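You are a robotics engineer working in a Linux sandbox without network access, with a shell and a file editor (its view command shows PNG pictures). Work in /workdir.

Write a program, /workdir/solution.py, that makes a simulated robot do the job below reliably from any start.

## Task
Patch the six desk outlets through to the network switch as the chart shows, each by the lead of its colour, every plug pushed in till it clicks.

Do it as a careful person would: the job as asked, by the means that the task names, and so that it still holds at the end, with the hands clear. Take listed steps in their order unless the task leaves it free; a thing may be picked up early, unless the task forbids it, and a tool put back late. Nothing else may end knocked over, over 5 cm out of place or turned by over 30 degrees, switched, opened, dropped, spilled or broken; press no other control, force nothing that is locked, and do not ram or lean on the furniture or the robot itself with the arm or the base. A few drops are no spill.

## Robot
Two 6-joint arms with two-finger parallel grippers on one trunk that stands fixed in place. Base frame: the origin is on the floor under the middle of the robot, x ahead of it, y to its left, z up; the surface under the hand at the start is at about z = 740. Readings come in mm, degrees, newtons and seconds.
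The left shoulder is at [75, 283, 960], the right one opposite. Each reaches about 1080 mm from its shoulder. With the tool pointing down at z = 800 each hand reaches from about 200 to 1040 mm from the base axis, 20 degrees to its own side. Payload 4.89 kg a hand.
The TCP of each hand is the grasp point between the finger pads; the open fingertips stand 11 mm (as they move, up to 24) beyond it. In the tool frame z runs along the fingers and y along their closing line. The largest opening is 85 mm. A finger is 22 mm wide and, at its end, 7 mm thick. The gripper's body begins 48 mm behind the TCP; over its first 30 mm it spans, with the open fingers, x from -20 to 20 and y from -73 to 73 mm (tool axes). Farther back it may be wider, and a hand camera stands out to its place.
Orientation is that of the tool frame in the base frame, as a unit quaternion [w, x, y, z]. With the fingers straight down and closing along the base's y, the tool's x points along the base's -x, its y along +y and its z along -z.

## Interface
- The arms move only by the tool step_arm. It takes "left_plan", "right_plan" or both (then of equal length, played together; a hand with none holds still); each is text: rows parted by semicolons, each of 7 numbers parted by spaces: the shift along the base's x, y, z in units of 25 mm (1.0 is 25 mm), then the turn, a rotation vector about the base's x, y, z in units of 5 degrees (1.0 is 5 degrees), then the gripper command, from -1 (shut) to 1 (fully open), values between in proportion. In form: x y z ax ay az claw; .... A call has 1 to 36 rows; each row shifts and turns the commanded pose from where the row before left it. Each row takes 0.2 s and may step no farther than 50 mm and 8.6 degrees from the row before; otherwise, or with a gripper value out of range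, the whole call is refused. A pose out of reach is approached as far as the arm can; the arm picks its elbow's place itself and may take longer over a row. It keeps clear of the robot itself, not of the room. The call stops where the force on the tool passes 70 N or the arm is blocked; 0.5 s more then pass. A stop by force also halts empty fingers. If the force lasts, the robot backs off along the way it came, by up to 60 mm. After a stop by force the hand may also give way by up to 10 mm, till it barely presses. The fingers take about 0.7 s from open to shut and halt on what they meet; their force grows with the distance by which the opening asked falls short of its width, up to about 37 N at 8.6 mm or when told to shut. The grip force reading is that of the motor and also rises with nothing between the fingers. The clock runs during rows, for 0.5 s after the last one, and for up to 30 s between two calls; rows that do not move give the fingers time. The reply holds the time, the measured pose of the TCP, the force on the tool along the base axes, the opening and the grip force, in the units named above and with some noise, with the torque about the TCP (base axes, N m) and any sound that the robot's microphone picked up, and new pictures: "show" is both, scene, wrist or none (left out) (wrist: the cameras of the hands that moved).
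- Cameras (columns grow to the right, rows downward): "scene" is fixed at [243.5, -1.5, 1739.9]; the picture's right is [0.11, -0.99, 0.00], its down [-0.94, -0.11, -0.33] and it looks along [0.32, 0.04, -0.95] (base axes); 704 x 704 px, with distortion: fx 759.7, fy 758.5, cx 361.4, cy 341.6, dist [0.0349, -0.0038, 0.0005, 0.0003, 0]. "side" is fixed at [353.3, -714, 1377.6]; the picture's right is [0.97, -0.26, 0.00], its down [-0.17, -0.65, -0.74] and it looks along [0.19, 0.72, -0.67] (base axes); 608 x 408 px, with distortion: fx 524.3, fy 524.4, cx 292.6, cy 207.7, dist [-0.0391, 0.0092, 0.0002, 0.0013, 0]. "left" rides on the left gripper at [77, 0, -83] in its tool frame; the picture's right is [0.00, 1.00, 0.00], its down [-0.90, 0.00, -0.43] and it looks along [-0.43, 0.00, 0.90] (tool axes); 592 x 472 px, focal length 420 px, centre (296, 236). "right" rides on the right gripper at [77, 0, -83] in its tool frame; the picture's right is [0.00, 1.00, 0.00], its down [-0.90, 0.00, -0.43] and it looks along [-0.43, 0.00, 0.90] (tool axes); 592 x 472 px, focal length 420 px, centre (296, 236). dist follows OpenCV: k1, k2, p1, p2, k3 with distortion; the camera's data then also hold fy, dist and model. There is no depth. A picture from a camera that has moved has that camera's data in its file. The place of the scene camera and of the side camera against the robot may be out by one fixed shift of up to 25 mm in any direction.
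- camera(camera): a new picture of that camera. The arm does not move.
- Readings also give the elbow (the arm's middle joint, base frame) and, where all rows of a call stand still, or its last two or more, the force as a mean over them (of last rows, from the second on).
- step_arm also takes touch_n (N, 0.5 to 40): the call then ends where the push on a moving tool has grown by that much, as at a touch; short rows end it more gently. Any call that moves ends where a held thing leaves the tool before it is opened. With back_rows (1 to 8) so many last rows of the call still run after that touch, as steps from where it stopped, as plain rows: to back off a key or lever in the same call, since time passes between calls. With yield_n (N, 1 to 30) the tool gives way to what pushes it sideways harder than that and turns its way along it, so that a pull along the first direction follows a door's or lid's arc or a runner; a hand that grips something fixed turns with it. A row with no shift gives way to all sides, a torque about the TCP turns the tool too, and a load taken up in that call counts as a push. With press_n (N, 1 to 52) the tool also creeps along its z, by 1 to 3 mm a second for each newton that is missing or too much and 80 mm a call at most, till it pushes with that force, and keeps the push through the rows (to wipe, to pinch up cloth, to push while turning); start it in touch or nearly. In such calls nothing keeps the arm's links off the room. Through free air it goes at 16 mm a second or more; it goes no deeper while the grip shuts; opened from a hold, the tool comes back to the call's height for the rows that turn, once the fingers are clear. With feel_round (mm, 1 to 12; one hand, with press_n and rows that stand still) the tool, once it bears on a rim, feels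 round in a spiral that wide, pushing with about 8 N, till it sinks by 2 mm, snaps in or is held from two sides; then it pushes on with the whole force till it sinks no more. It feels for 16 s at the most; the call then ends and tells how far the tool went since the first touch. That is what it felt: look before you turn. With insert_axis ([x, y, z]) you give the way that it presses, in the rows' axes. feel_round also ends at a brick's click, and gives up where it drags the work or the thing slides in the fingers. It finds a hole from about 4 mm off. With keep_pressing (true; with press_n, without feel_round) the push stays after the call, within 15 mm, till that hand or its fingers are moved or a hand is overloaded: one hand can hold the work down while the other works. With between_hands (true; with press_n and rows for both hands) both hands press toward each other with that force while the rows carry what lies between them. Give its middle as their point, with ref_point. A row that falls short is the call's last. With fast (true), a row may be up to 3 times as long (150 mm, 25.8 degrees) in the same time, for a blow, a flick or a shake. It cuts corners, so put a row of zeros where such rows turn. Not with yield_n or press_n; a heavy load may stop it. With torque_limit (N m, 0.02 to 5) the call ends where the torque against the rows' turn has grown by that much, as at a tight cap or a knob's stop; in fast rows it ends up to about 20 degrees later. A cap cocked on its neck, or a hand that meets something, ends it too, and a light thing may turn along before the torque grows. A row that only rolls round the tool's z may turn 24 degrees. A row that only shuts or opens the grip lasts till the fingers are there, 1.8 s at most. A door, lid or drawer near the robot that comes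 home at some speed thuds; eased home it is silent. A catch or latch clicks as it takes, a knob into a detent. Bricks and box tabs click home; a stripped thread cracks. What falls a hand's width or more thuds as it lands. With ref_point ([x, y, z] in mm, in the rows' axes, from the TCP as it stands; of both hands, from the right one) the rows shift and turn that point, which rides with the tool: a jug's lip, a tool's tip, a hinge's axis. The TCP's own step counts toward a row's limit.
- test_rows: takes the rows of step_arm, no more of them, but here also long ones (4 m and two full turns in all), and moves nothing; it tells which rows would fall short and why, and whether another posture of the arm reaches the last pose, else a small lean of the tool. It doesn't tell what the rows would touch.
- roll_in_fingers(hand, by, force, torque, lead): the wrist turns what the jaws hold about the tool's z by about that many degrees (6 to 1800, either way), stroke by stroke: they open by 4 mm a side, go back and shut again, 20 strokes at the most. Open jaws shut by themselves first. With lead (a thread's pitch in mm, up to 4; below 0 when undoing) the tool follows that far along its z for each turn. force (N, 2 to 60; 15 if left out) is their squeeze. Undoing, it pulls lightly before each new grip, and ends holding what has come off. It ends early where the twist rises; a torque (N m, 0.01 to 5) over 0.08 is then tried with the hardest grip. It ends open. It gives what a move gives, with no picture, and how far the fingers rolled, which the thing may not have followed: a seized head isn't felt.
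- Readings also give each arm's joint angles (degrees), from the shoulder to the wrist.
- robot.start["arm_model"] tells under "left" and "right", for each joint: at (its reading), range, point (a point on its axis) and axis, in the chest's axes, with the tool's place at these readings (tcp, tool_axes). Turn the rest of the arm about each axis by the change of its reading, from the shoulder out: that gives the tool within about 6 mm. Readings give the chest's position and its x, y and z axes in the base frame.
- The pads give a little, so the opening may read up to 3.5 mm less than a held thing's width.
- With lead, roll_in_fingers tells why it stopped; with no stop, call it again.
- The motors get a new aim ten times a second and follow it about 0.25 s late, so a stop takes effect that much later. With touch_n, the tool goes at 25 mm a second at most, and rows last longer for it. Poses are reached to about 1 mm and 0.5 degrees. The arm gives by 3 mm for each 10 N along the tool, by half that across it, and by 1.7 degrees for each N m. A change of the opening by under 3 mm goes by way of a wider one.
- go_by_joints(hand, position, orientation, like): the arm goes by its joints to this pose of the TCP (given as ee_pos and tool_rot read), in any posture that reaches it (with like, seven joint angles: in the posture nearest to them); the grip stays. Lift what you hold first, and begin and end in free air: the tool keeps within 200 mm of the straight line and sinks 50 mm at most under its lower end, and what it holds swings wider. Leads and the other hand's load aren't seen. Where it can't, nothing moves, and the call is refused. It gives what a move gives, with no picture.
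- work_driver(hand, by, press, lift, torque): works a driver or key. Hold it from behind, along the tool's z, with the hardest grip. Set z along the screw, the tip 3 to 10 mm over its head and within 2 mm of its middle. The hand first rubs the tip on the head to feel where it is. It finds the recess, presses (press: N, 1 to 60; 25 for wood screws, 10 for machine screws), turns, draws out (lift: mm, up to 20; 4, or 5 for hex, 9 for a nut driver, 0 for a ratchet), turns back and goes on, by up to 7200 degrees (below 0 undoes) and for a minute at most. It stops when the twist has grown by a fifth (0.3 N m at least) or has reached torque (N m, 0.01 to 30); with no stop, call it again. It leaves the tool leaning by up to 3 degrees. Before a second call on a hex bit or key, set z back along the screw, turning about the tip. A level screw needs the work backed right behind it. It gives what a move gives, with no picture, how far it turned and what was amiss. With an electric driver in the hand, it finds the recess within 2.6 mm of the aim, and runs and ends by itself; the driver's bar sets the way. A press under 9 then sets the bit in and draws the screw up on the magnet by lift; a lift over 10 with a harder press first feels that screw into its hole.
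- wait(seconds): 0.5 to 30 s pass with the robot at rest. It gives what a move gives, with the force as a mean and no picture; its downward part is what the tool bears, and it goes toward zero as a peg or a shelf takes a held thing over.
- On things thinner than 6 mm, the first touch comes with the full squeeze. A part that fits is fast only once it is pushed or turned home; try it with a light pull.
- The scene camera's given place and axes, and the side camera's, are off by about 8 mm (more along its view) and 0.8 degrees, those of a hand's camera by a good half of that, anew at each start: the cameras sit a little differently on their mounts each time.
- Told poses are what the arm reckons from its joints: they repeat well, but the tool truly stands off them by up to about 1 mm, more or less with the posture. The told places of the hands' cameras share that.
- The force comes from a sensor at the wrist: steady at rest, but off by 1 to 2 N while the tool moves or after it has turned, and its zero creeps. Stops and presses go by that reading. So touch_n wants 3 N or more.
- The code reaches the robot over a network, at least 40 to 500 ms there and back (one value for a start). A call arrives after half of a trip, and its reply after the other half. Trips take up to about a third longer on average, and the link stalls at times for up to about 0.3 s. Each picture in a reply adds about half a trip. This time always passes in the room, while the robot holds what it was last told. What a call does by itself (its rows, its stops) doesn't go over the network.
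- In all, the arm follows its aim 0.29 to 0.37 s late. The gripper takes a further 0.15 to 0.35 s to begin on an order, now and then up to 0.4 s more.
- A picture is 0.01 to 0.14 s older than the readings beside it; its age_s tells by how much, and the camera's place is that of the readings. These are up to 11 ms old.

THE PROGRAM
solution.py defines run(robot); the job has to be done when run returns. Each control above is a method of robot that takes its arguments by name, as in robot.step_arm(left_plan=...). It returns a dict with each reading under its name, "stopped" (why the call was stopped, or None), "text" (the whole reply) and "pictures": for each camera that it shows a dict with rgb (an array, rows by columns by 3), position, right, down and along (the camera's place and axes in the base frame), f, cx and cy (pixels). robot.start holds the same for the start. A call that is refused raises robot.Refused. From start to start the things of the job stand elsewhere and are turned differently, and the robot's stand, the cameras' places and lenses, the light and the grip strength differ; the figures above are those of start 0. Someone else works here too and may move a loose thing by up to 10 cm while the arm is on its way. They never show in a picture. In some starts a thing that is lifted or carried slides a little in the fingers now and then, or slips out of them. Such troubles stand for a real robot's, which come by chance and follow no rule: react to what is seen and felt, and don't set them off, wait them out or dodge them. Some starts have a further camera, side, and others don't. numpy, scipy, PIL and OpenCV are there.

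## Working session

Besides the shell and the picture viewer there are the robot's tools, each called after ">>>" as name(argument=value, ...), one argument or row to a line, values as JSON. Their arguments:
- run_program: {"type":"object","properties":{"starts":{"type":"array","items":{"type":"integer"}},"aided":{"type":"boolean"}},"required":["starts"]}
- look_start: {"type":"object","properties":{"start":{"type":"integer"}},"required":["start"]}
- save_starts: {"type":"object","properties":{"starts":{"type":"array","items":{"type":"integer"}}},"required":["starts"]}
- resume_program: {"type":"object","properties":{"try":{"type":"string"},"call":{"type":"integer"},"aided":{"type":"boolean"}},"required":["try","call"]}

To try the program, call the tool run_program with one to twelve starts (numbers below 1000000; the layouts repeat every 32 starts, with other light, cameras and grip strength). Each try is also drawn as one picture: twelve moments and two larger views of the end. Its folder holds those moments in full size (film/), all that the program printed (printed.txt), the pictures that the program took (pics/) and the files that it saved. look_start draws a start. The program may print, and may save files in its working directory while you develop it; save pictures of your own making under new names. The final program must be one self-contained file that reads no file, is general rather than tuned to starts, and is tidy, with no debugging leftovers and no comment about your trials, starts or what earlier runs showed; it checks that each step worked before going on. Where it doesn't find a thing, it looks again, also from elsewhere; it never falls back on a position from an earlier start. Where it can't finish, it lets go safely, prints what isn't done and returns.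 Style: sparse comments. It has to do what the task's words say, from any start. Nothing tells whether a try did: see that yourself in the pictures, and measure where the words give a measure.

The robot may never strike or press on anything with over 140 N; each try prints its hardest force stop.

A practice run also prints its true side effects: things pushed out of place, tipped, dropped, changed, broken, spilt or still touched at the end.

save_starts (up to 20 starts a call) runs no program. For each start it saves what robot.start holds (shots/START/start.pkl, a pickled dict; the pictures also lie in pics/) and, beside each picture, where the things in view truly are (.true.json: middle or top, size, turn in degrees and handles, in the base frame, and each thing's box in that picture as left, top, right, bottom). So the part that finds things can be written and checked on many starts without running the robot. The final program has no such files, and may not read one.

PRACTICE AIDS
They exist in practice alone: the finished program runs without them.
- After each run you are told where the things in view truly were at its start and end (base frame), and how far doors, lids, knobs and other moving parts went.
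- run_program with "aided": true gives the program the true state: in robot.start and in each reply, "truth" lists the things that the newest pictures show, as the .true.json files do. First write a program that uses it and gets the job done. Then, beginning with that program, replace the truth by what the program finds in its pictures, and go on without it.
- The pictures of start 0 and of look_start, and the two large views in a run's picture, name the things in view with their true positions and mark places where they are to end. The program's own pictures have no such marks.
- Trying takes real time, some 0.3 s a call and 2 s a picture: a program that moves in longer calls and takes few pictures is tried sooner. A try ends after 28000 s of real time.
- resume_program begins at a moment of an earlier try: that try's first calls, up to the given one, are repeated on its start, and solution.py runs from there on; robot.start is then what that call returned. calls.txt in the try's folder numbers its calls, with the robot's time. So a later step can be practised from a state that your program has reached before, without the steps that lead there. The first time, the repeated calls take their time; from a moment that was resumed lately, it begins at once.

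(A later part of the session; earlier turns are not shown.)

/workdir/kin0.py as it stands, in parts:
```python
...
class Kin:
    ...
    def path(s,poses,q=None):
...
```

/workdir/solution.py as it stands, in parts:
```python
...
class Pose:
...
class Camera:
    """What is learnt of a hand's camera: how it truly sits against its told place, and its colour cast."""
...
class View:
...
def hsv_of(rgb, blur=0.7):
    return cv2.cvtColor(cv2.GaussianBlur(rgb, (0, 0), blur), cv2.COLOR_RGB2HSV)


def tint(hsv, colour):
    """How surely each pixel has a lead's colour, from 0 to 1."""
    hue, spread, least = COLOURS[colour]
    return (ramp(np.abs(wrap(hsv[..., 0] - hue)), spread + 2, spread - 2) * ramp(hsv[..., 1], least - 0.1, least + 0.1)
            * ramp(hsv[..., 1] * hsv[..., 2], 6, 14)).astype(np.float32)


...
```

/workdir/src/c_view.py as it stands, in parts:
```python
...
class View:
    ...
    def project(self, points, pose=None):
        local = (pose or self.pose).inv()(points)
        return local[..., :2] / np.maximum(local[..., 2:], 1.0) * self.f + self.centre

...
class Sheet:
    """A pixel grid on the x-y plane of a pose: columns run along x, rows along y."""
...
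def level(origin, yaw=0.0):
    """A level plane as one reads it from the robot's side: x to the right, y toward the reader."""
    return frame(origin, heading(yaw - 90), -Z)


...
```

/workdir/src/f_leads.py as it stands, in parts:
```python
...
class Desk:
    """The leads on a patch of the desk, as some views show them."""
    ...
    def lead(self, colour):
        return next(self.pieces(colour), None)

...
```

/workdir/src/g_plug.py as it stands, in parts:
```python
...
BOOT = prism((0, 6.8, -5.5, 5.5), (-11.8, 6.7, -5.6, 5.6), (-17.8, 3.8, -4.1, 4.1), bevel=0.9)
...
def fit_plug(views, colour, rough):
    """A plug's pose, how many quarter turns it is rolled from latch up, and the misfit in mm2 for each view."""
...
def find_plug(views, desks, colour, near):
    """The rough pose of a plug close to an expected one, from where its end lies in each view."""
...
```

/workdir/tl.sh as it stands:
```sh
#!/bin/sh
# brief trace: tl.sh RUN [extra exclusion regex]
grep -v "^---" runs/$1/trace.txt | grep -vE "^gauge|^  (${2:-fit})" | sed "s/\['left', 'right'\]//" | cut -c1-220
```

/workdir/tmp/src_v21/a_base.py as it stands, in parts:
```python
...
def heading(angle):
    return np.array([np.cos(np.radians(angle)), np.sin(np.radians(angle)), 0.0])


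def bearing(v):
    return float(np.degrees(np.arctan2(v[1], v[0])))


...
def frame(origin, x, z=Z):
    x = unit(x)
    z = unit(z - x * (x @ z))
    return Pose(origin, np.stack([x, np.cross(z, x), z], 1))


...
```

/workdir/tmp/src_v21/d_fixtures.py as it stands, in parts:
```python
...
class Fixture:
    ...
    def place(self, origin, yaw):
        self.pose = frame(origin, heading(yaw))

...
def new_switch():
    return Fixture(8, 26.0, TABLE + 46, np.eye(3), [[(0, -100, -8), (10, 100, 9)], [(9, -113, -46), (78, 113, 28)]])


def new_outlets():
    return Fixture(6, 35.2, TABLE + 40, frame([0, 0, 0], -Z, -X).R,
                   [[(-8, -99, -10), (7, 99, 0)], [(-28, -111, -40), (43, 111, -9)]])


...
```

>>> run_program(
  starts=[76,37,38,55],
)

```text
start 76: the program ran to its end; ended at 776 s after 408 calls; force stops 0; side effects: none; picture: runs/035_start76/film.png
truly, at the start (base frame, mm): patch lead middle [537.0, -42.0, 743.0]; patch plug middle [581.0, 219.0, 745.0], turned 173.0 degrees; patch plug middle [488.0, -302.0, 745.0], turned -11.0 degrees; patch lead middle [508.0, 93.0, 744.0]; patch plug middle [539.0, 355.0, 745.0], turned 172.0 degrees; patch plug middle [444.0, -161.0, 746.0], turned -23.0 degrees; patch lead middle [682.0, -1.0, 743.0]; patch plug middle [685.0, 264.0, 745.0], turned 180.0 degrees; patch plug middle [681.0, -266.0, 745.0], turned -1.0 degrees; patch lead middle [557.0, -29.0, 744.0]; patch plug middle [531.0, 235.0, 745.0], turned -172.0 degrees; patch plug middle [565.0, -294.0, 745.0], turned 0.0 degrees; patch lead middle [607.0, 49.0, 743.0]; patch plug middle [589.0, 313.0, 745.0], turned -176.0 degrees; patch plug middle [624.0, -215.0, 745.0], turned 4.0 degrees; patch lead middle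 [484.0, 10.0, 745.0]
truly, at the end (base frame, mm): patch lead middle [631.0, 91.0, 789.0]; patch plug middle [733.0, -47.0, 788.0], turned -90.0 degrees; patch plug middle [697.0, 214.0, 787.0], turned 88.0 degrees; patch lead middle [661.0, 99.0, 794.0]; patch plug middle [697.0, 266.0, 787.0], turned 90.0 degrees; patch plug middle [733.0, -82.0, 787.0], turned -91.0 degrees; patch lead middle [632.0, 10.0, 788.0]; patch plug middle [733.0, -117.0, 787.0], turned -90.0 degrees; patch plug middle [697.0, 136.0, 787.0], turned 92.0 degrees; patch lead middle [645.0, 18.0, 801.0]; patch plug middle [733.0, -153.0, 787.0], turned -90.0 degrees; patch plug middle [697.0, 188.0, 787.0], turned 88.0 degrees; patch lead middle [628.0, -45.0, 788.0]; patch plug middle [732.0, -187.0, 787.0], turned -90.0 degrees; patch plug middle [697.0, 84.0, 787.0], turned 90.0 degrees; patch lead middle [657.0, -32.0, 811.0]
The lead slipped out of the right hand.
All six leads are patched, and every plug has clicked in.
END t=776 {'snap': 12, 'pop': 0} {}

start 37: the program ran to its end; ended at 898 s after 485 calls; force stops 0; side effects: none; picture: runs/035_start37/film.png
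truly, at the start (base frame, mm): patch lead middle [724.0, -74.0, 744.0]; patch plug middle [758.0, 189.0, 745.0], turned 173.0 degrees; patch plug middle [674.0, -333.0, 746.0], turned -21.0 degrees; patch lead middle [521.0, -148.0, 743.0]; patch plug middle [523.0, 117.0, 745.0], turned 180.0 degrees; patch plug middle [521.0, -413.0, 745.0], turned 0.0 degrees; patch lead middle [792.0, -72.0, 743.0]; patch plug middle [823.0, 190.0, 745.0], turned -180.0 degrees; patch plug middle [739.0, -330.0, 745.0], turned -9.0 degrees; patch lead middle [775.0, -199.0, 744.0]; patch plug middle [775.0, 66.0, 745.0], turned 178.0 degrees; patch plug middle [782.0, -464.0, 745.0], turned 0.0 degrees; patch lead middle [702.0, -172.0, 743.0]; patch plug middle [711.0, 93.0, 745.0], turned 178.0 degrees; patch plug middle [693.0, -436.0, 745.0], turned -4.0 degrees; patch lead middle [624.0, -199.0, 743.0]
truly, at the end (base frame, mm): patch lead middle [727.0, -57.0, 787.0]; patch plug middle [833.0, -197.0, 787.0], turned -90.0 degrees; patch plug middle [797.0, 65.0, 787.0], turned 88.0 degrees; patch lead middle [757.0, -49.0, 794.0]; patch plug middle [797.0, 116.0, 787.0], turned 91.0 degrees; patch plug middle [833.0, -232.0, 787.0], turned -90.0 degrees; patch lead middle [733.0, -138.0, 789.0]; patch plug middle [833.0, -267.0, 787.0], turned -90.0 degrees; patch plug middle [797.0, -14.0, 787.0], turned 92.0 degrees; patch lead middle [745.0, -132.0, 800.0]; patch plug middle [833.0, -302.0, 787.0], turned -90.0 degrees; patch plug middle [797.0, 39.0, 787.0], turned 88.0 degrees; patch lead middle [728.0, -195.0, 790.0]; patch plug middle [833.0, -337.0, 788.0], turned -90.0 degrees; patch plug middle [797.0, -66.0, 787.0], turned 90.0 degrees; patch lead middle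 [761.0, -175.0, 813.0]
The lead slipped out of the right hand.
The yellow plug did not go into its outlet, and is to be taken anew.
All six leads are patched, and every plug has clicked in.
END t=898 {'snap': 12, 'pop': 0} {}

start 38: the program ran to its end; ended at 562 s after 320 calls; force stops 0; side effects: none; picture: runs/035_start38/film.png
truly, at the start (base frame, mm): patch lead middle [605.0, 32.0, 743.0]; patch plug middle [628.0, 296.0, 745.0], turned 175.0 degrees; patch plug middle [582.0, -232.0, 745.0], turned -5.0 degrees; patch lead middle [423.0, -79.0, 743.0]; patch plug middle [440.0, 186.0, 745.0], turned 176.0 degrees; patch plug middle [407.0, -343.0, 745.0], turned -4.0 degrees; patch lead middle [670.0, 32.0, 744.0]; patch plug middle [688.0, 295.0, 745.0], turned -177.0 degrees; patch plug middle [641.0, -230.0, 745.0], turned -3.0 degrees; patch lead middle [555.0, -21.0, 743.0]; patch plug middle [553.0, 244.0, 745.0], turned -180.0 degrees; patch plug middle [558.0, -286.0, 745.0], turned 0.0 degrees; patch lead middle [665.0, -42.0, 743.0]; patch plug middle [654.0, 222.0, 745.0], turned -175.0 degrees; patch plug middle [652.0, -307.0, 745.0], turned -6.0 degrees; patch lead middle [511.0, -42.0, 743.0]
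truly, at the end (base frame, mm): patch lead middle [628.0, 40.0, 786.0]; patch plug middle [697.0, 164.0, 787.0], turned 88.0 degrees; patch plug middle [733.0, -97.0, 787.0], turned -90.0 degrees; patch lead middle [658.0, 49.0, 795.0]; patch plug middle [697.0, 216.0, 787.0], turned 90.0 degrees; patch plug middle [733.0, -132.0, 787.0], turned -90.0 degrees; patch lead middle [629.0, -32.0, 786.0]; patch plug middle [697.0, 85.0, 787.0], turned 94.0 degrees; patch plug middle [733.0, -167.0, 787.0], turned -90.0 degrees; patch lead middle [645.0, -29.0, 799.0]; patch plug middle [697.0, 139.0, 787.0], turned 86.0 degrees; patch plug middle [733.0, -203.0, 787.0], turned -90.0 degrees; patch lead middle [628.0, -96.0, 792.0]; patch plug middle [733.0, -237.0, 787.0], turned -90.0 degrees; patch plug middle [697.0, 34.0, 787.0], turned 90.0 degrees; patch lead middle [662.0, -75.0, 812.0]
All six leads are patched, and every plug has clicked in.
END t=562 {'snap': 12, 'pop': 0} {}

start 55: the program ran to its end; ended at 1042 s after 576 calls; force stops 0; side effects: none; picture: runs/035_start55/film.png
truly, at the start (base frame, mm): patch lead middle [783.0, -138.0, 745.0]; patch plug middle [895.0, -135.0, 748.0], turned 5.0 degrees; patch plug middle [717.0, -358.0, 747.0], turned -7.0 degrees; patch lead middle [552.0, 20.0, 743.0]; patch plug middle [551.0, 285.0, 745.0], turned -180.0 degrees; patch plug middle [553.0, -245.0, 745.0], turned 0.0 degrees; patch lead middle [768.0, -3.0, 743.0]; patch plug middle [777.0, 261.0, 745.0], turned 179.0 degrees; patch plug middle [760.0, -268.0, 745.0], turned -2.0 degrees; patch lead middle [658.0, -23.0, 743.0]; patch plug middle [670.0, 241.0, 745.0], turned 177.0 degrees; patch plug middle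 [646.0, -288.0, 745.0], turned -3.0 degrees; patch lead middle [714.0, 27.0, 743.0]; patch plug middle [718.0, 292.0, 745.0], turned -179.0 degrees; patch plug middle [678.0, -234.0, 745.0], turned -14.0 degrees; patch lead middle [521.0, -98.0, 743.0]
truly, at the end (base frame, mm): patch lead middle [728.0, 40.0, 789.0]; patch plug middle [833.0, -97.0, 787.0], turned -90.0 degrees; patch plug middle [797.0, 164.0, 787.0], turned 89.0 degrees; patch lead middle [756.0, 43.0, 801.0]; patch plug middle [833.0, -132.0, 787.0], turned -90.0 degrees; patch plug middle [797.0, 216.0, 787.0], turned 91.0 degrees; patch lead middle [729.0, -39.0, 789.0]; patch plug middle [833.0, -168.0, 787.0], turned -90.0 degrees; patch plug middle [797.0, 85.0, 787.0], turned 93.0 degrees; patch lead middle [743.0, -29.0, 800.0]; patch plug middle [797.0, 139.0, 787.0], turned 88.0 degrees; patch plug middle [833.0, -202.0, 787.0], turned -90.0 degrees; patch lead middle [718.0, -100.0, 762.0]; patch plug middle [797.0, 34.0, 787.0], turned 90.0 degrees; patch plug middle [873.0, -243.0, 778.0], turned 63.0 degrees; patch lead middle [757.0, -83.0, 813.0]
The lead slipped out of the right hand.
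The orange plug did not go into its outlet, and is to be taken anew.
Not done: the orange lead is not plugged into its outlet.
END t=1042 {'snap': 11, 'pop': 0} {'orange': {'right'}}
```

```bash
cd /workdir; for s in 76 37 38; do echo == $s; ./tl.sh 035_start$s "fit|jack|at|shut|in hand|push left|seated \w+ left|patch"; done; echo == 55;  ./tl.sh 035_start55 "fit (red|yel|gre|blu|pur)|jack|at|shut|in hand|push left|seated \w+ left"
```

```text
== 76
t=34 red  buried  
  relay right [ 486. -308.  745.] back 0.0 q 0 z 764.8 27.7 0
t=88 red    
  push right -7.0:2(-0,-0) -6.1:5(0,0) -5.6:9(0,1) -4.3:11(1,2) -3.6:14(2,4) -2.6:17(2,4) -0.9:18(0,2) 3.1:17(1,1) slid
  push right -4.4:3(1,0) -4.0:7(1,0) -3.4:10(1,1) -2.3:13(-0,2) pushed home 4.8
t=170 yellow    
  push right -7.8:4(0,-0) -7.7:8(0,-1) -7.6:12(1,1) rim
  push right -7.3:3(1,-0) -6.2:6(1,0) -5.7:9(1,1) -4.6:12(2,1) -3.7:14(-0,2) -0.1:14(1,2) click
  seated yellow right [-0.  -0.   1.1] [-18.  -3.  -3.]
t=252 green    
  relay right [ 681. -273.  745.] back 0.0 q 0 z 764.8 27.7 0
t=301 green    
  push right -7.3:2(-1,-1) -6.2:5(0,-1) -5.3:9(1,-1) -4.3:12(1,2) -3.4:15(1,0) -0.3:13(2,2) click
  seated green right [-0.2 -0.3  1.4] [-22.  -3.  -4.]
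t=369 blue  buried  
  relay right [ 565. -301.  745.] back 0.0 q 0 z 764.8 27.7 0
  ! call 201 None ['heard: thud']
t=420 blue    
  ! call 219 stopped in row 7 (right hand): the force on the tool changed by as much as was asked; the commanded pose now lies on the row's line, as far along as the tool got []
  push right -7.0:3(1,-0) -6.3:5(1,-0) -5.4:10(1,1) -4.2:12(1,2) -3.5:14(-1,4) -1.6:16(-1,4) -0.6:19(1,4) 3.1:16(-2,2) slid
  push right -4.9:4(1,2) -4.6:8(2,1) -3.8:11(1,3) -3.2:15(1,3) -2.5:18(1,3) 2.1:16(1,3) pushed home 4.8
t=507 orange    
  ! call 275 stopped in row 7 (right hand): the held thing left the tool; the commanded pose is now the measured one []
  lost right
t=560 orange    
  relay left [328. 259. 745.] back 0.0 q 0 z 764.8 27.7 0
t=612 orange    
  push right -6.8:3(-1,0) -6.2:6(0,0) -5.4:10(-0,0) -4.1:12(-0,2) -3.3:16(0,4) -2.6:18(0,4) 1.0:16(-0,2) slid
  push right -5.3:2(-1,2) -5.0:9(-0,3) -4.2:13(-1,4) -3.2:17(-0,4) -2.7:19(-0,6) 0.1:18(-0,4) pushed home 4.8
t=695 purple    
  push right -7.7:4(-0,0) -7.7:8(0,1) -5.1:9(0,1) -3.9:12(-0,1) -3.2:15(0,2) -2.2:18(0,2) 0.6:18(-0,1) click
  seated purple right [ 0.6 -0.4  2.1] [-21.  -1.  -3.]
END t=776 {'snap': 12, 'pop': 0} {}
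== 37
t=35 red    
  relay left [758. 196. 745.] back 0.0 q 0 z 764.8 27.7 0
t=91 red    
  push right -7.1:3(1,-1) -6.1:6(1,0) -5.7:9(1,0) -4.4:12(1,1) -3.4:15(1,2) -2.3:18(0,3) 0.5:16(2,2) click
  seated red right [0.7 0.6 2.5] [-19.   4.   0.]
t=162 yellow    
  push right -8.2:4(0,1) -8.2:8(0,1) -8.1:13(1,1) rim
  push right -7.1:2(-0,-0) -6.9:6(-0,0) -6.8:10(0,1) -5.9:13(1,3) -3.5:14(1,6) -1.8:15(2,6) 2.1:14(1,7) slid
  push right
  lost right stuck 0.0
t=244 yellow ['right']   y556
  ! test 133 right hand would fall short: row 16 (row 16: joint 3 at its end (1 is at the shoulder); short by 5.0 mm and 1.0 degrees; no clear posture reaches the 
  relay right [ 847. -228.  788.] back 0.0 q 0 z 808.8 27.7 0
t=290 yellow ['right']   
  push right -8.0:4(-0,0) -8.1:7(0,1) -5.4:9(1,2) -4.5:11(1,1) -3.7:13(1,3) -2.6:16(-1,4) 0.4:15(0,3) 2.2:17(1,2) slid
  push right -5.1:2(-0,1) -4.5:7(0,1) -4.3:11(-1,3) -3.9:14(-0,3) -2.9:17(-1,4) -1.4:18(-1,3) 0.8:20(-0,3) pushed home 5.3
t=360 green  buried  
  relay left [823. 197. 745.] back 0.0 q 0 z 764.8 27.7 0
  ! test 212 left hand would fall short: row 3, 5, 7 (row 3: joint 3 at its end (1 is at the shoulder); short by 11.0 mm and 0.0 degrees; no clear posture reaches 
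t=414 green    
  push right -8.0:4(0,2) -8.0:8(0,1) -7.9:12(0,1) rim
  push right -7.1:3(0,-1) -6.4:6(-0,-0) -5.8:9(-0,0) -4.7:12(0,3) -4.0:15(-0,1) -1.0:13(-0,1) click
  seated green right [-0.4  0.1  1.3] [-19.   5.   2.]
t=490 blue    
  relay right [ 782. -455.  745.] back 0.0 q 0 z 764.8 27.7 0
t=541 blue    
  push right -7.4:3(-2,-2) -6.5:5(-1,0) -6.0:9(-0,1) -4.8:12(-0,2) -3.7:14(-0,3) -2.6:18(-0,4) 0.9:15(-0,2) 2.4:17(0,1) slid
  push right -5.2:5(1,3) -4.8:8(1,2) -4.3:12(1,2) -3.5:16(1,3) 0.3:14(1,3) pushed home 4.8
t=625 orange    
  relay right [ 693. -442.  745.] back 0.0 q 0 z 764.8 27.7 0
t=678 orange    
  push right -8.2:6(-0,1) -6.3:6(1,0) -5.9:9(-2,1) -4.7:11(0,2) -3.4:15(0,4) -2.3:17(-1,5) 0.6:16(1,1) 2.0:18(1,1) slid
  push right -5.6:3(0,0) -5.5:7(0,2) -4.6:11(0,3) -4.1:14(1,4) -3.5:18(1,4) -1.7:19(1,3) 0.3:21(1,3) pushed home 5.3
t=766 purple    
  relay left [595.  72. 745.] back 0.0 q 0 z 764.8 27.7 0
  ! call 430 None []
  ! call 431 None []
  ! test 435 left hand would fall short: row 3, 5, 7 (row 3: joint 3 at its end (1 is at the shoulder); short by 11.0 mm and 0.0 degrees; no clear posture reaches 
t=821 purple    
  push right -7.3:3(-2,-1) -6.5:6(-1,0) -6.1:9(-1,1) -5.0:12(-1,1) -4.0:15(-1,1) -0.5:13(-1,1) click
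  seated purple right [-0.3 -0.2  1.4] [-20.   5.   1.]
END t=898 {'snap': 12, 'pop': 0} {}
== 38
t=32 red    
  push right -7.5:4(0,0) -6.7:8(0,1) -6.0:11(1,1) -4.8:13(0,2) -4.2:17(1,3) -1.3:14(1,2) click
  seated red right [-1.   0.4  2.4] [-18.   6.   2.]
t=100 yellow    
  push right -8.0:3(-0,1) -7.2:6(0,0) -6.4:10(1,0) -5.3:12(-0,1) -4.4:16(1,3) -2.7:19(1,3) -0.9:18(-1,2) click
  seated yellow right [-0.5  0.3  3.3] [-21.   7.  -0.]
t=166 green    
  push right -8.8:6(-0,-0) -8.7:10(1,0) -8.6:16(1,1) rim
  push right -7.6:4(-0,0) -7.1:8(0,0) -6.0:11(1,1) -5.4:14(1,0) -4.4:17(1,2) -1.1:16(1,1) click
  seated green right [-1.1  0.1  1.6] [-18.   6.   0.]
t=243 blue    
  push right -7.8:3(-0,0) -6.8:6(-0,0) -6.1:10(0,-0) -5.1:13(0,1) -4.1:16(0,4) -3.0:19(0,4) 0.3:17(1,3) 2.4:19(1,1) slid
  push right -5.4:6(-0,3) -4.8:9(0,3) -4.3:14(1,4) -3.5:17(2,4) 0.3:14(1,3) pushed home 4.8
t=323 orange    
  relay right [ 652. -313.  745.] back 0.0 q 0 z 764.8 27.7 0
t=371 orange    
  push right -7.8:4(0,0) -7.2:7(1,1) -6.2:10(1,2) -5.2:13(-0,0) -4.3:17(1,3) -1.2:16(-1,2) click
  seated orange right [-0.8 -0.3  2.4] [-17.   8.   1.]
t=436 purple    
  relay right [ 505. -314.  745.] back 0.0 q 0 z 764.8 27.7 0
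t=482 purple    
  push right -8.8:6(1,0) -8.8:10(1,1) -8.7:14(0,1) rim
  push right -7.6:5(-2,0) -7.0:8(-0,1) -6.6:10(-0,0) -5.5:13(0,2) -4.7:17(-0,1) -1.4:15(0,1) click
  seated purple right [-1.3 -0.4  0.4] [-19.   6.   1.]
END t=562 {'snap': 12, 'pop': 0} {}
== 55
t=34 red    
  ! test 18 right hand would fall short: row 15, 16 (row 15: joint 3 at its end (1 is at the shoulder); short by 36.0 mm and 5.0 degrees; no clear posture reaches
  relay right [ 718. -365.  745.] back 0.0 q 0 z 764.8 27.7 0
t=95 red    
  push right -7.2:2(1,0) -6.2:6(1,1) -5.8:8(1,1) -4.8:11(1,2) -4.0:14(1,4) -3.1:16(1,5) 0.6:14(1,2) 2.4:16(-0,0) slid
  push right -5.1:4(1,1) -5.0:7(0,3) -4.3:10(1,2) -4.0:14(1,3) -3.5:17(0,4) -0.8:17(0,3) pushed home 5.1
t=177 yellow    
  patch grasp right None False
  relay left [551. 291. 745.] back 0.0 q 0 z 764.8 27.7 0
t=230 yellow    
  push right -7.4:3(-0,-0) -6.5:6(-0,0) -6.1:8(0,1) -5.1:11(0,1) -4.0:14(-0,3) -2.7:17(1,4) 0.8:15(0,3) 1.8:17(1,2) slid
  push right -5.1:4(0,1) -4.5:8(1,2) -3.7:12(0,3) -2.0:14(0,2) -0.8:15(1,4) pushed home 4.8
t=312 green    
  patch grasp left None False
  relay left [777. 268. 745.] back 0.0 q 0 z 764.8 27.7 0
t=366 green    
  push right -7.6:3(0,0) -6.6:6(0,0) -6.1:9(0,1) -5.3:11(0,2) -3.7:14(-0,4) -3.0:17(0,5) 0.7:14(0,1) 1.6:16(1,1) slid
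  push right -5.0:5(2,2) -4.5:7(1,2) -4.2:12(1,3) -2.9:14(1,4) -1.8:15(1,4) pushed home 4.8
t=448 blue    
  push right -7.9:3(-1,0) -6.5:6(-0,0) -6.1:9(-0,1) -4.8:12(-0,2) -4.3:15(-1,4) -2.7:17(0,2) 0.1:16(-0,3) click
  seated blue right [ 0.4 -0.5  2.6] [-17.  -0.  -3.]
t=518 orange    
  fit orange [718.1 298.7 745.1  91.   -1.1  -1.2] [14, 99, 67, 104]
  fit orange [ 677.9 -240.9  744.3 -102.7    1.     2.6] [27, 117, 83, 118]
  push right -8.6:6(0,1) -8.5:10(0,1) -8.4:12(0,-0) rim
  push right -7.5:4(-0,0) -7.2:7(-0,1) -6.4:10(0,3) -5.3:13(1,5) -3.8:14(0,7) -1.1:14(-0,6) 1.7:14(1,8) slid
  push right
  lost right stuck 0.0
t=600 orange ['right']   o638
  ! test 342 right hand would fall short: row 15 (row 15: joint 3 at its end (1 is at the shoulder); short by 26.0 mm and 4.0 degrees; no clear posture reaches the
  fit orange [ 880.9 -243.2  771.5  -17.6   12.8    0.9] [195, 147, 136, 125]
t=621 orange ['right']   o612
  ! test 353 right hand would fall short: row 16 (row 16: joint 3 at its end (1 is at the shoulder); short by 27.0 mm and 4.0 degrees; no clear posture reaches the
  fit orange [ 881.  -243.4  772.3  -18.6    9.4    0.2] [200, 137, 136, 119]
t=643 orange ['right']   o612
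  ! test 364 right hand would fall short: row 15 (row 15: joint 3 at its end (1 is at the shoulder); short by 26.0 mm and 4.0 degrees; no clear posture reaches the
  fit orange [ 881.1 -243.3  771.6  -18.3   10.5    0.6] [191, 136, 126, 117]
t=664 orange ['right']   o638
  ! test 375 right hand would fall short: row 15 (row 15: joint 3 at its end (1 is at the shoulder); short by 25.0 mm and 4.0 degrees; no clear posture reaches the
  fit orange [ 880.9 -243.2  772.2  -18.1   11.2    0.6] [198, 137, 139, 119]
t=685 orange ['right']   o608
  ! test 386 right hand would fall short: row 16 (row 16: joint 3 at its end (1 is at the shoulder); short by 28.0 mm and 4.0 degrees; no clear posture reaches the
  fit orange [ 880.9 -243.6  772.3  -18.2   10.6    0.4] [200, 138, 136, 120]
t=707 orange ['right']   o606
  ! test 397 right hand would fall short: row 15 (row 15: joint 3 at its end (1 is at the shoulder); short by 26.0 mm and 4.0 degrees; no clear posture reaches the
  fit orange [ 881.  -243.2  771.9  -17.9   10.9    0.9] [196, 137, 138, 119]
t=729 orange ['right']   o642
  ! test 408 right hand would fall short: row 15 (row 15: joint 3 at its end (1 is at the shoulder); short by 25.0 mm and 4.0 degrees; no clear posture reaches the
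  fit orange [ 880.9 -243.3  772.5  -18.1   10.3    1. ] [192, 138, 134, 119]
t=751 orange ['right']   o608
  ! test 419 right hand would fall short: row 16 (row 16: joint 3 at its end (1 is at the shoulder); short by 28.0 mm and 4.0 degrees; no clear posture reaches the
  fit orange [ 881.  -243.4  772.3  -18.2   10.3    0.6] [198, 138, 135, 120]
t=773 purple    o612
  push right -7.4:2(0,-1) -6.4:6(-0,0) -5.9:10(0,1) -4.6:12(0,2) -3.9:15(-0,2) -0.7:14(-0,3) 0.4:16(1,1) 2.0:17(-1,0) slid
  push right -5.0:3(-0,3) -4.6:8(1,2) -3.8:12(1,3) -2.8:13(1,3) -1.1:15(0,4) pushed home 4.8
t=854 orange ['right']   o644
  ! test 482 right hand would fall short: row 15 (row 15: joint 3 at its end (1 is at the shoulder); short by 28.0 mm and 4.0 degrees; no clear posture reaches the
  fit orange [ 881.2 -243.1  772.   -18.3   10.1    0.6] [195, 142, 138, 123]
t=875 orange ['right']   o616
  ! test 493 right hand would fall short: row 16 (row 16: joint 3 at its end (1 is at the shoulder); short by 27.0 mm and 4.0 degrees; no clear posture reaches the
  fit orange [ 881.  -243.3  772.   -17.6   12.5    0.9] [185, 146, 135, 127]
t=896 orange ['right']   o610
  ! test 504 right hand would fall short: row 15 (row 15: joint 3 at its end (1 is at the shoulder); short by 25.0 mm and 4.0 degrees; no clear posture reaches the
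  fit orange [ 881.1 -243.   771.4  -17.5   12.     0.8] [192, 142, 137, 124]
t=918 orange ['right']   o646
  ! test 515 right hand would fall short: row 15 (row 15: joint 3 at its end (1 is at the shoulder); short by 26.0 mm and 4.0 degrees; no clear posture reaches the
  fit orange [ 881.  -242.7  770.5  -16.6   14.6    1.5] [196, 152, 144, 132]
t=940 orange ['right']   o616
  ! test 526 right hand would fall short: row 16 (row 16: joint 3 at its end (1 is at the shoulder); short by 29.0 mm and 4.0 degrees; no clear posture reaches the
  fit orange [ 881.1 -243.3  771.5  -18.    11.     0.4] [197, 141, 138, 123]
t=962 orange ['right']   o614
  ! test 537 right hand would fall short: row 15 (row 15: joint 3 at its end (1 is at the shoulder); short by 26.0 mm and 4.0 degrees; no clear posture reaches the
  fit orange [ 881.  -243.2  771.9  -18.    10.9    0.8] [190, 143, 133, 124]
t=984 orange ['right']   o644
  ! test 548 right hand would fall short: row 15 (row 15: joint 3 at its end (1 is at the shoulder); short by 26.0 mm and 4.0 degrees; no clear posture reaches the
  fit orange [ 881.1 -243.2  771.7  -17.9   10.7    0.9] [194, 140, 138, 120]
t=1005 orange ['right']   o616
  ! test 559 right hand would fall short: row 16 (row 16: joint 3 at its end (1 is at the shoulder); short by 27.0 mm and 4.0 degrees; no clear posture reaches the
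  fit orange [ 881.1 -243.3  771.8  -18.2   10.8    0.2] [195, 141, 138, 122]
t=1026 orange ['right']   o604
  ! test 570 right hand would fall short: row 15 (row 15: joint 3 at its end (1 is at the shoulder); short by 27.0 mm and 4.0 degrees; no clear posture reaches the
  fit orange [ 880.9 -243.2  771.5  -17.4   13.5    0.8] [192, 148, 139, 127]
END t=1042 {'snap': 11, 'pop': 0} {'orange': {'right'}}
```

```bash
cd /workdir && ls runs/035_start55/pics | grep png | awk -F_ '$1>=398 && $1<=440' | tr '\n' ' '; grep -n "^---" runs/035_start55/trace.txt | sed -n 9,12p; ls runs/035_start55/pics | grep png | tail -30 | tr '\n' ' '
```

```text
399_left.png 399_right.png 403_left.png 403_right.png 405_right.png 407_left.png 407_right.png 409_left.png 409_right.png 411_left.png 411_right.png 414_left.png 414_right.png 416_right.png 418_left.png 418_right.png 421_left.png 421_right.png 423_left.png 423_right.png 426_left.png 426_right.png 428_right.png 430_left.png 430_right.png 432_left.png 432_right.png 434_left.png 434_right.png 437_left.png 437_right.png 440_right.png 89:--- call 335
93:--- call 346
97:--- call 357
101:--- call 368
595_left.png 595_right.png 597_right.png 599_left.png 599_right.png 601_left.png 601_right.png 603_left.png 603_right.png 606_left.png 606_right.png 608_right.png 610_left.png 610_right.png 612_left.png 612_right.png 615_left.png 615_right.png 618_left.png 618_right.png 620_right.png 622_left.png 622_right.png 624_left.png 624_right.png 626_left.png 626_right.png 629_left.png 629_right.png 631_right.png 
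```

```bash
cd /workdir && python3 -c "
import cv2,numpy as np
a=[cv2.imread('runs/035_start55/pics/%s_right.png'%n) for n in ('403','405')]
cv2.imwrite('tmp/a.png',np.hstack(a))"
```

```text
(no output)
```

View /workdir/tmp/a.png

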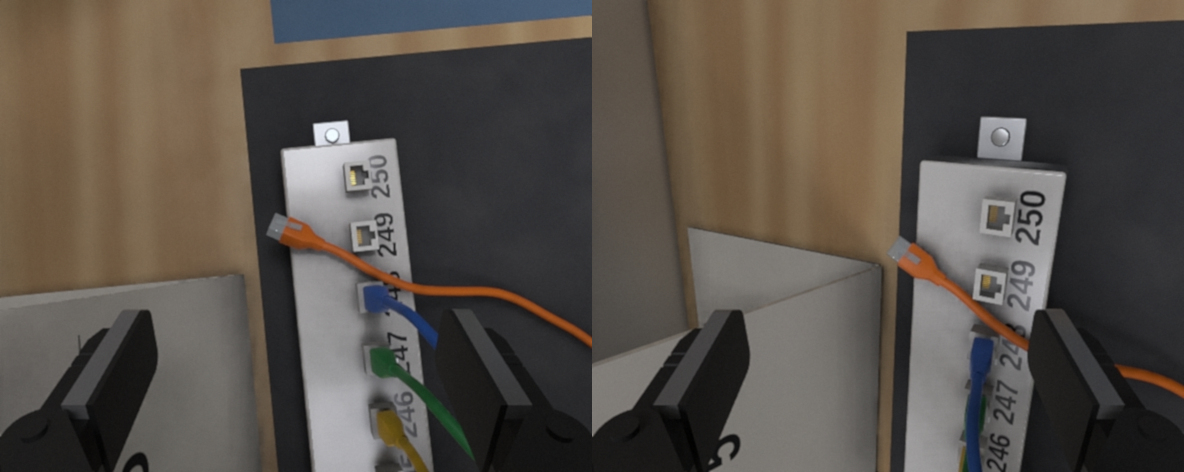

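```bash
cd /workdir && cat > tmp/f.py <<'EOF'
import sys,json,pickle,cv2,numpy as np
sys.path.insert(0,'.')
import solution as S
from solution import *
np.set_printoptions(precision=2,suppress=True,linewidth=200)
S.trace=lambda *a: print(*a)
def load(run,name,cam):
    d=json.load(open(f'runs/{run}/pics/{name}.json')); d['rgb']=cv2.imread(f'runs/{run}/pics/{name}.png')[...,::-1]
    return View(d,cam)
def cams(run):
    L=pickle.load(open(f'runs/{run}/log.pkl','rb')); out={}
    for h,(p,R,c) in L['mount'].items():
        out[h]=Camera(); out[h].mount=Pose(p,R); out[h].cast=c
    return out,L
if __name__=='__main__':
    run='035_start55'; C,L=cams(run)
    vs=[load(run,n+'_right',C['right']) for n in ('403','405')]
    ims=[]
    for v in vs:
        h=hsv_of(v.rgb,0.6); t=tint(h,'orange')
        print(h[235,300],h[100,100],h[200,200],h[220,880-592])
        ims.append(np.dstack([t*255,h[...,1]*255,np.clip(h[...,0]*6,0,255)]).astype(np.uint8))
    cv2.imwrite('tmp/a.png',np.vstack([np.hstack([i[...,0] for i in ims]),np.hstack([i[...,1] for i in ims])]))
EOF
python3 tmp/f.py; rm -rf __pycache__
```

```text
[ 24.05   0.82 155.77] [ 33.75   0.41 126.98] [ 32.77   0.4  122.86] [ 18.42   0.45 133.02]
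[ 34.78   0.36 134.11] [ 34.66   0.4  116.95] [ 34.1    0.41 121.56] [ 35.22   0.39 136.47]
```

View /workdir/tmp/a.png

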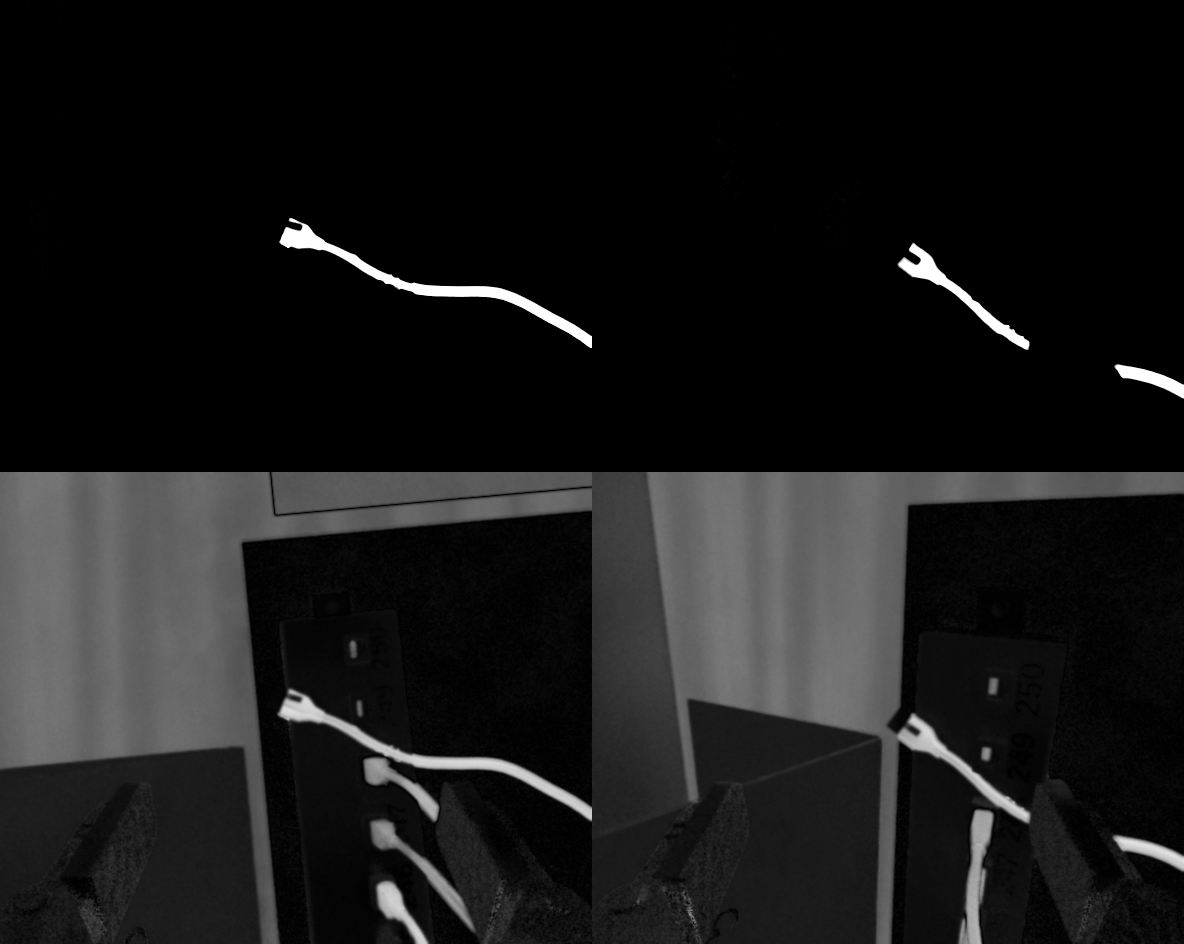

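```bash
cd /workdir && cat > tmp/g.py <<'EOF'
import sys; sys.path.insert(0,'tmp')
from f import *
run='035_start55'; C,L=cams(run)
sw,ou=new_switch(),new_outlets(); sw.place(*L['fix']['left']); ou.place(*L['fix']['right'])
vs=[load(run,n+'_right',C['right']) for n in ('403','405')]
for v in vs: print(v.pose.p,v.pose.R[:,2])
near=frame([895,-243,744],heading(-20))
sheet=Sheet(level(near.p),(-90,90),(-90,90),0.7)
desks=[Desk([v],sheet,sw,ou) for v in vs]
for d in desks:
    l=d.lead('orange'); print([(p.p,bearing(p.R[:,0])) for p in l.plugs.values() if p])
rough=find_plug(vs,desks,'orange',near); print(rough.p,bearing(rough.R[:,0]))
fit_plug(vs,'orange',rough)
true=frame([879.2,-246.2,778],heading(-27))
pose,q,m=fit_plug(vs,'orange',true); print(m)
ims=[]
for v in vs:
    im=np.clip(v.rgb[...,::-1],0,255).astype(np.uint8).copy(); im=cv2.resize(im,None,fx=4,fy=4)
    for P,col in ((pose,(0,255,0)),(rough,(255,0,0))):
        cv2.polylines(im,[cv2.convexHull(((v.project(P(BOOT))+.5)*4).astype(np.int32))],True,col,1)
    ims.append(im[760:1200,1000:1500])
cv2.imwrite('tmp/a.png',np.hstack(ims))
EOF
OMP_NUM_THREADS=1 python3 tmp/g.py; rm -rf __pycache__ trace.txt
```

```text
[ 878.52 -229.53 1019.5 ] [-0.02 -0.05 -1.  ]
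[ 804.49 -323.62  975.82] [ 0.38  0.3  -0.87]
[(array([ 881.2 , -245.01,  744.  ]), -19.085753246009013)]
[(array([ 894.31, -229.25,  744.  ]), -16.194217408630987)]
[ 880.94 -243.15  778.29] -17.639985327319998
  fit orange [ 880.9 -243.4  772.2  -18.4   10.     0.3] [193, 136, 134, 118]
  fit orange [ 879.9 -246.3  777.1  -26.2    0.3   34.6] [70, 136, 93, 117]
35.139107849734835
```

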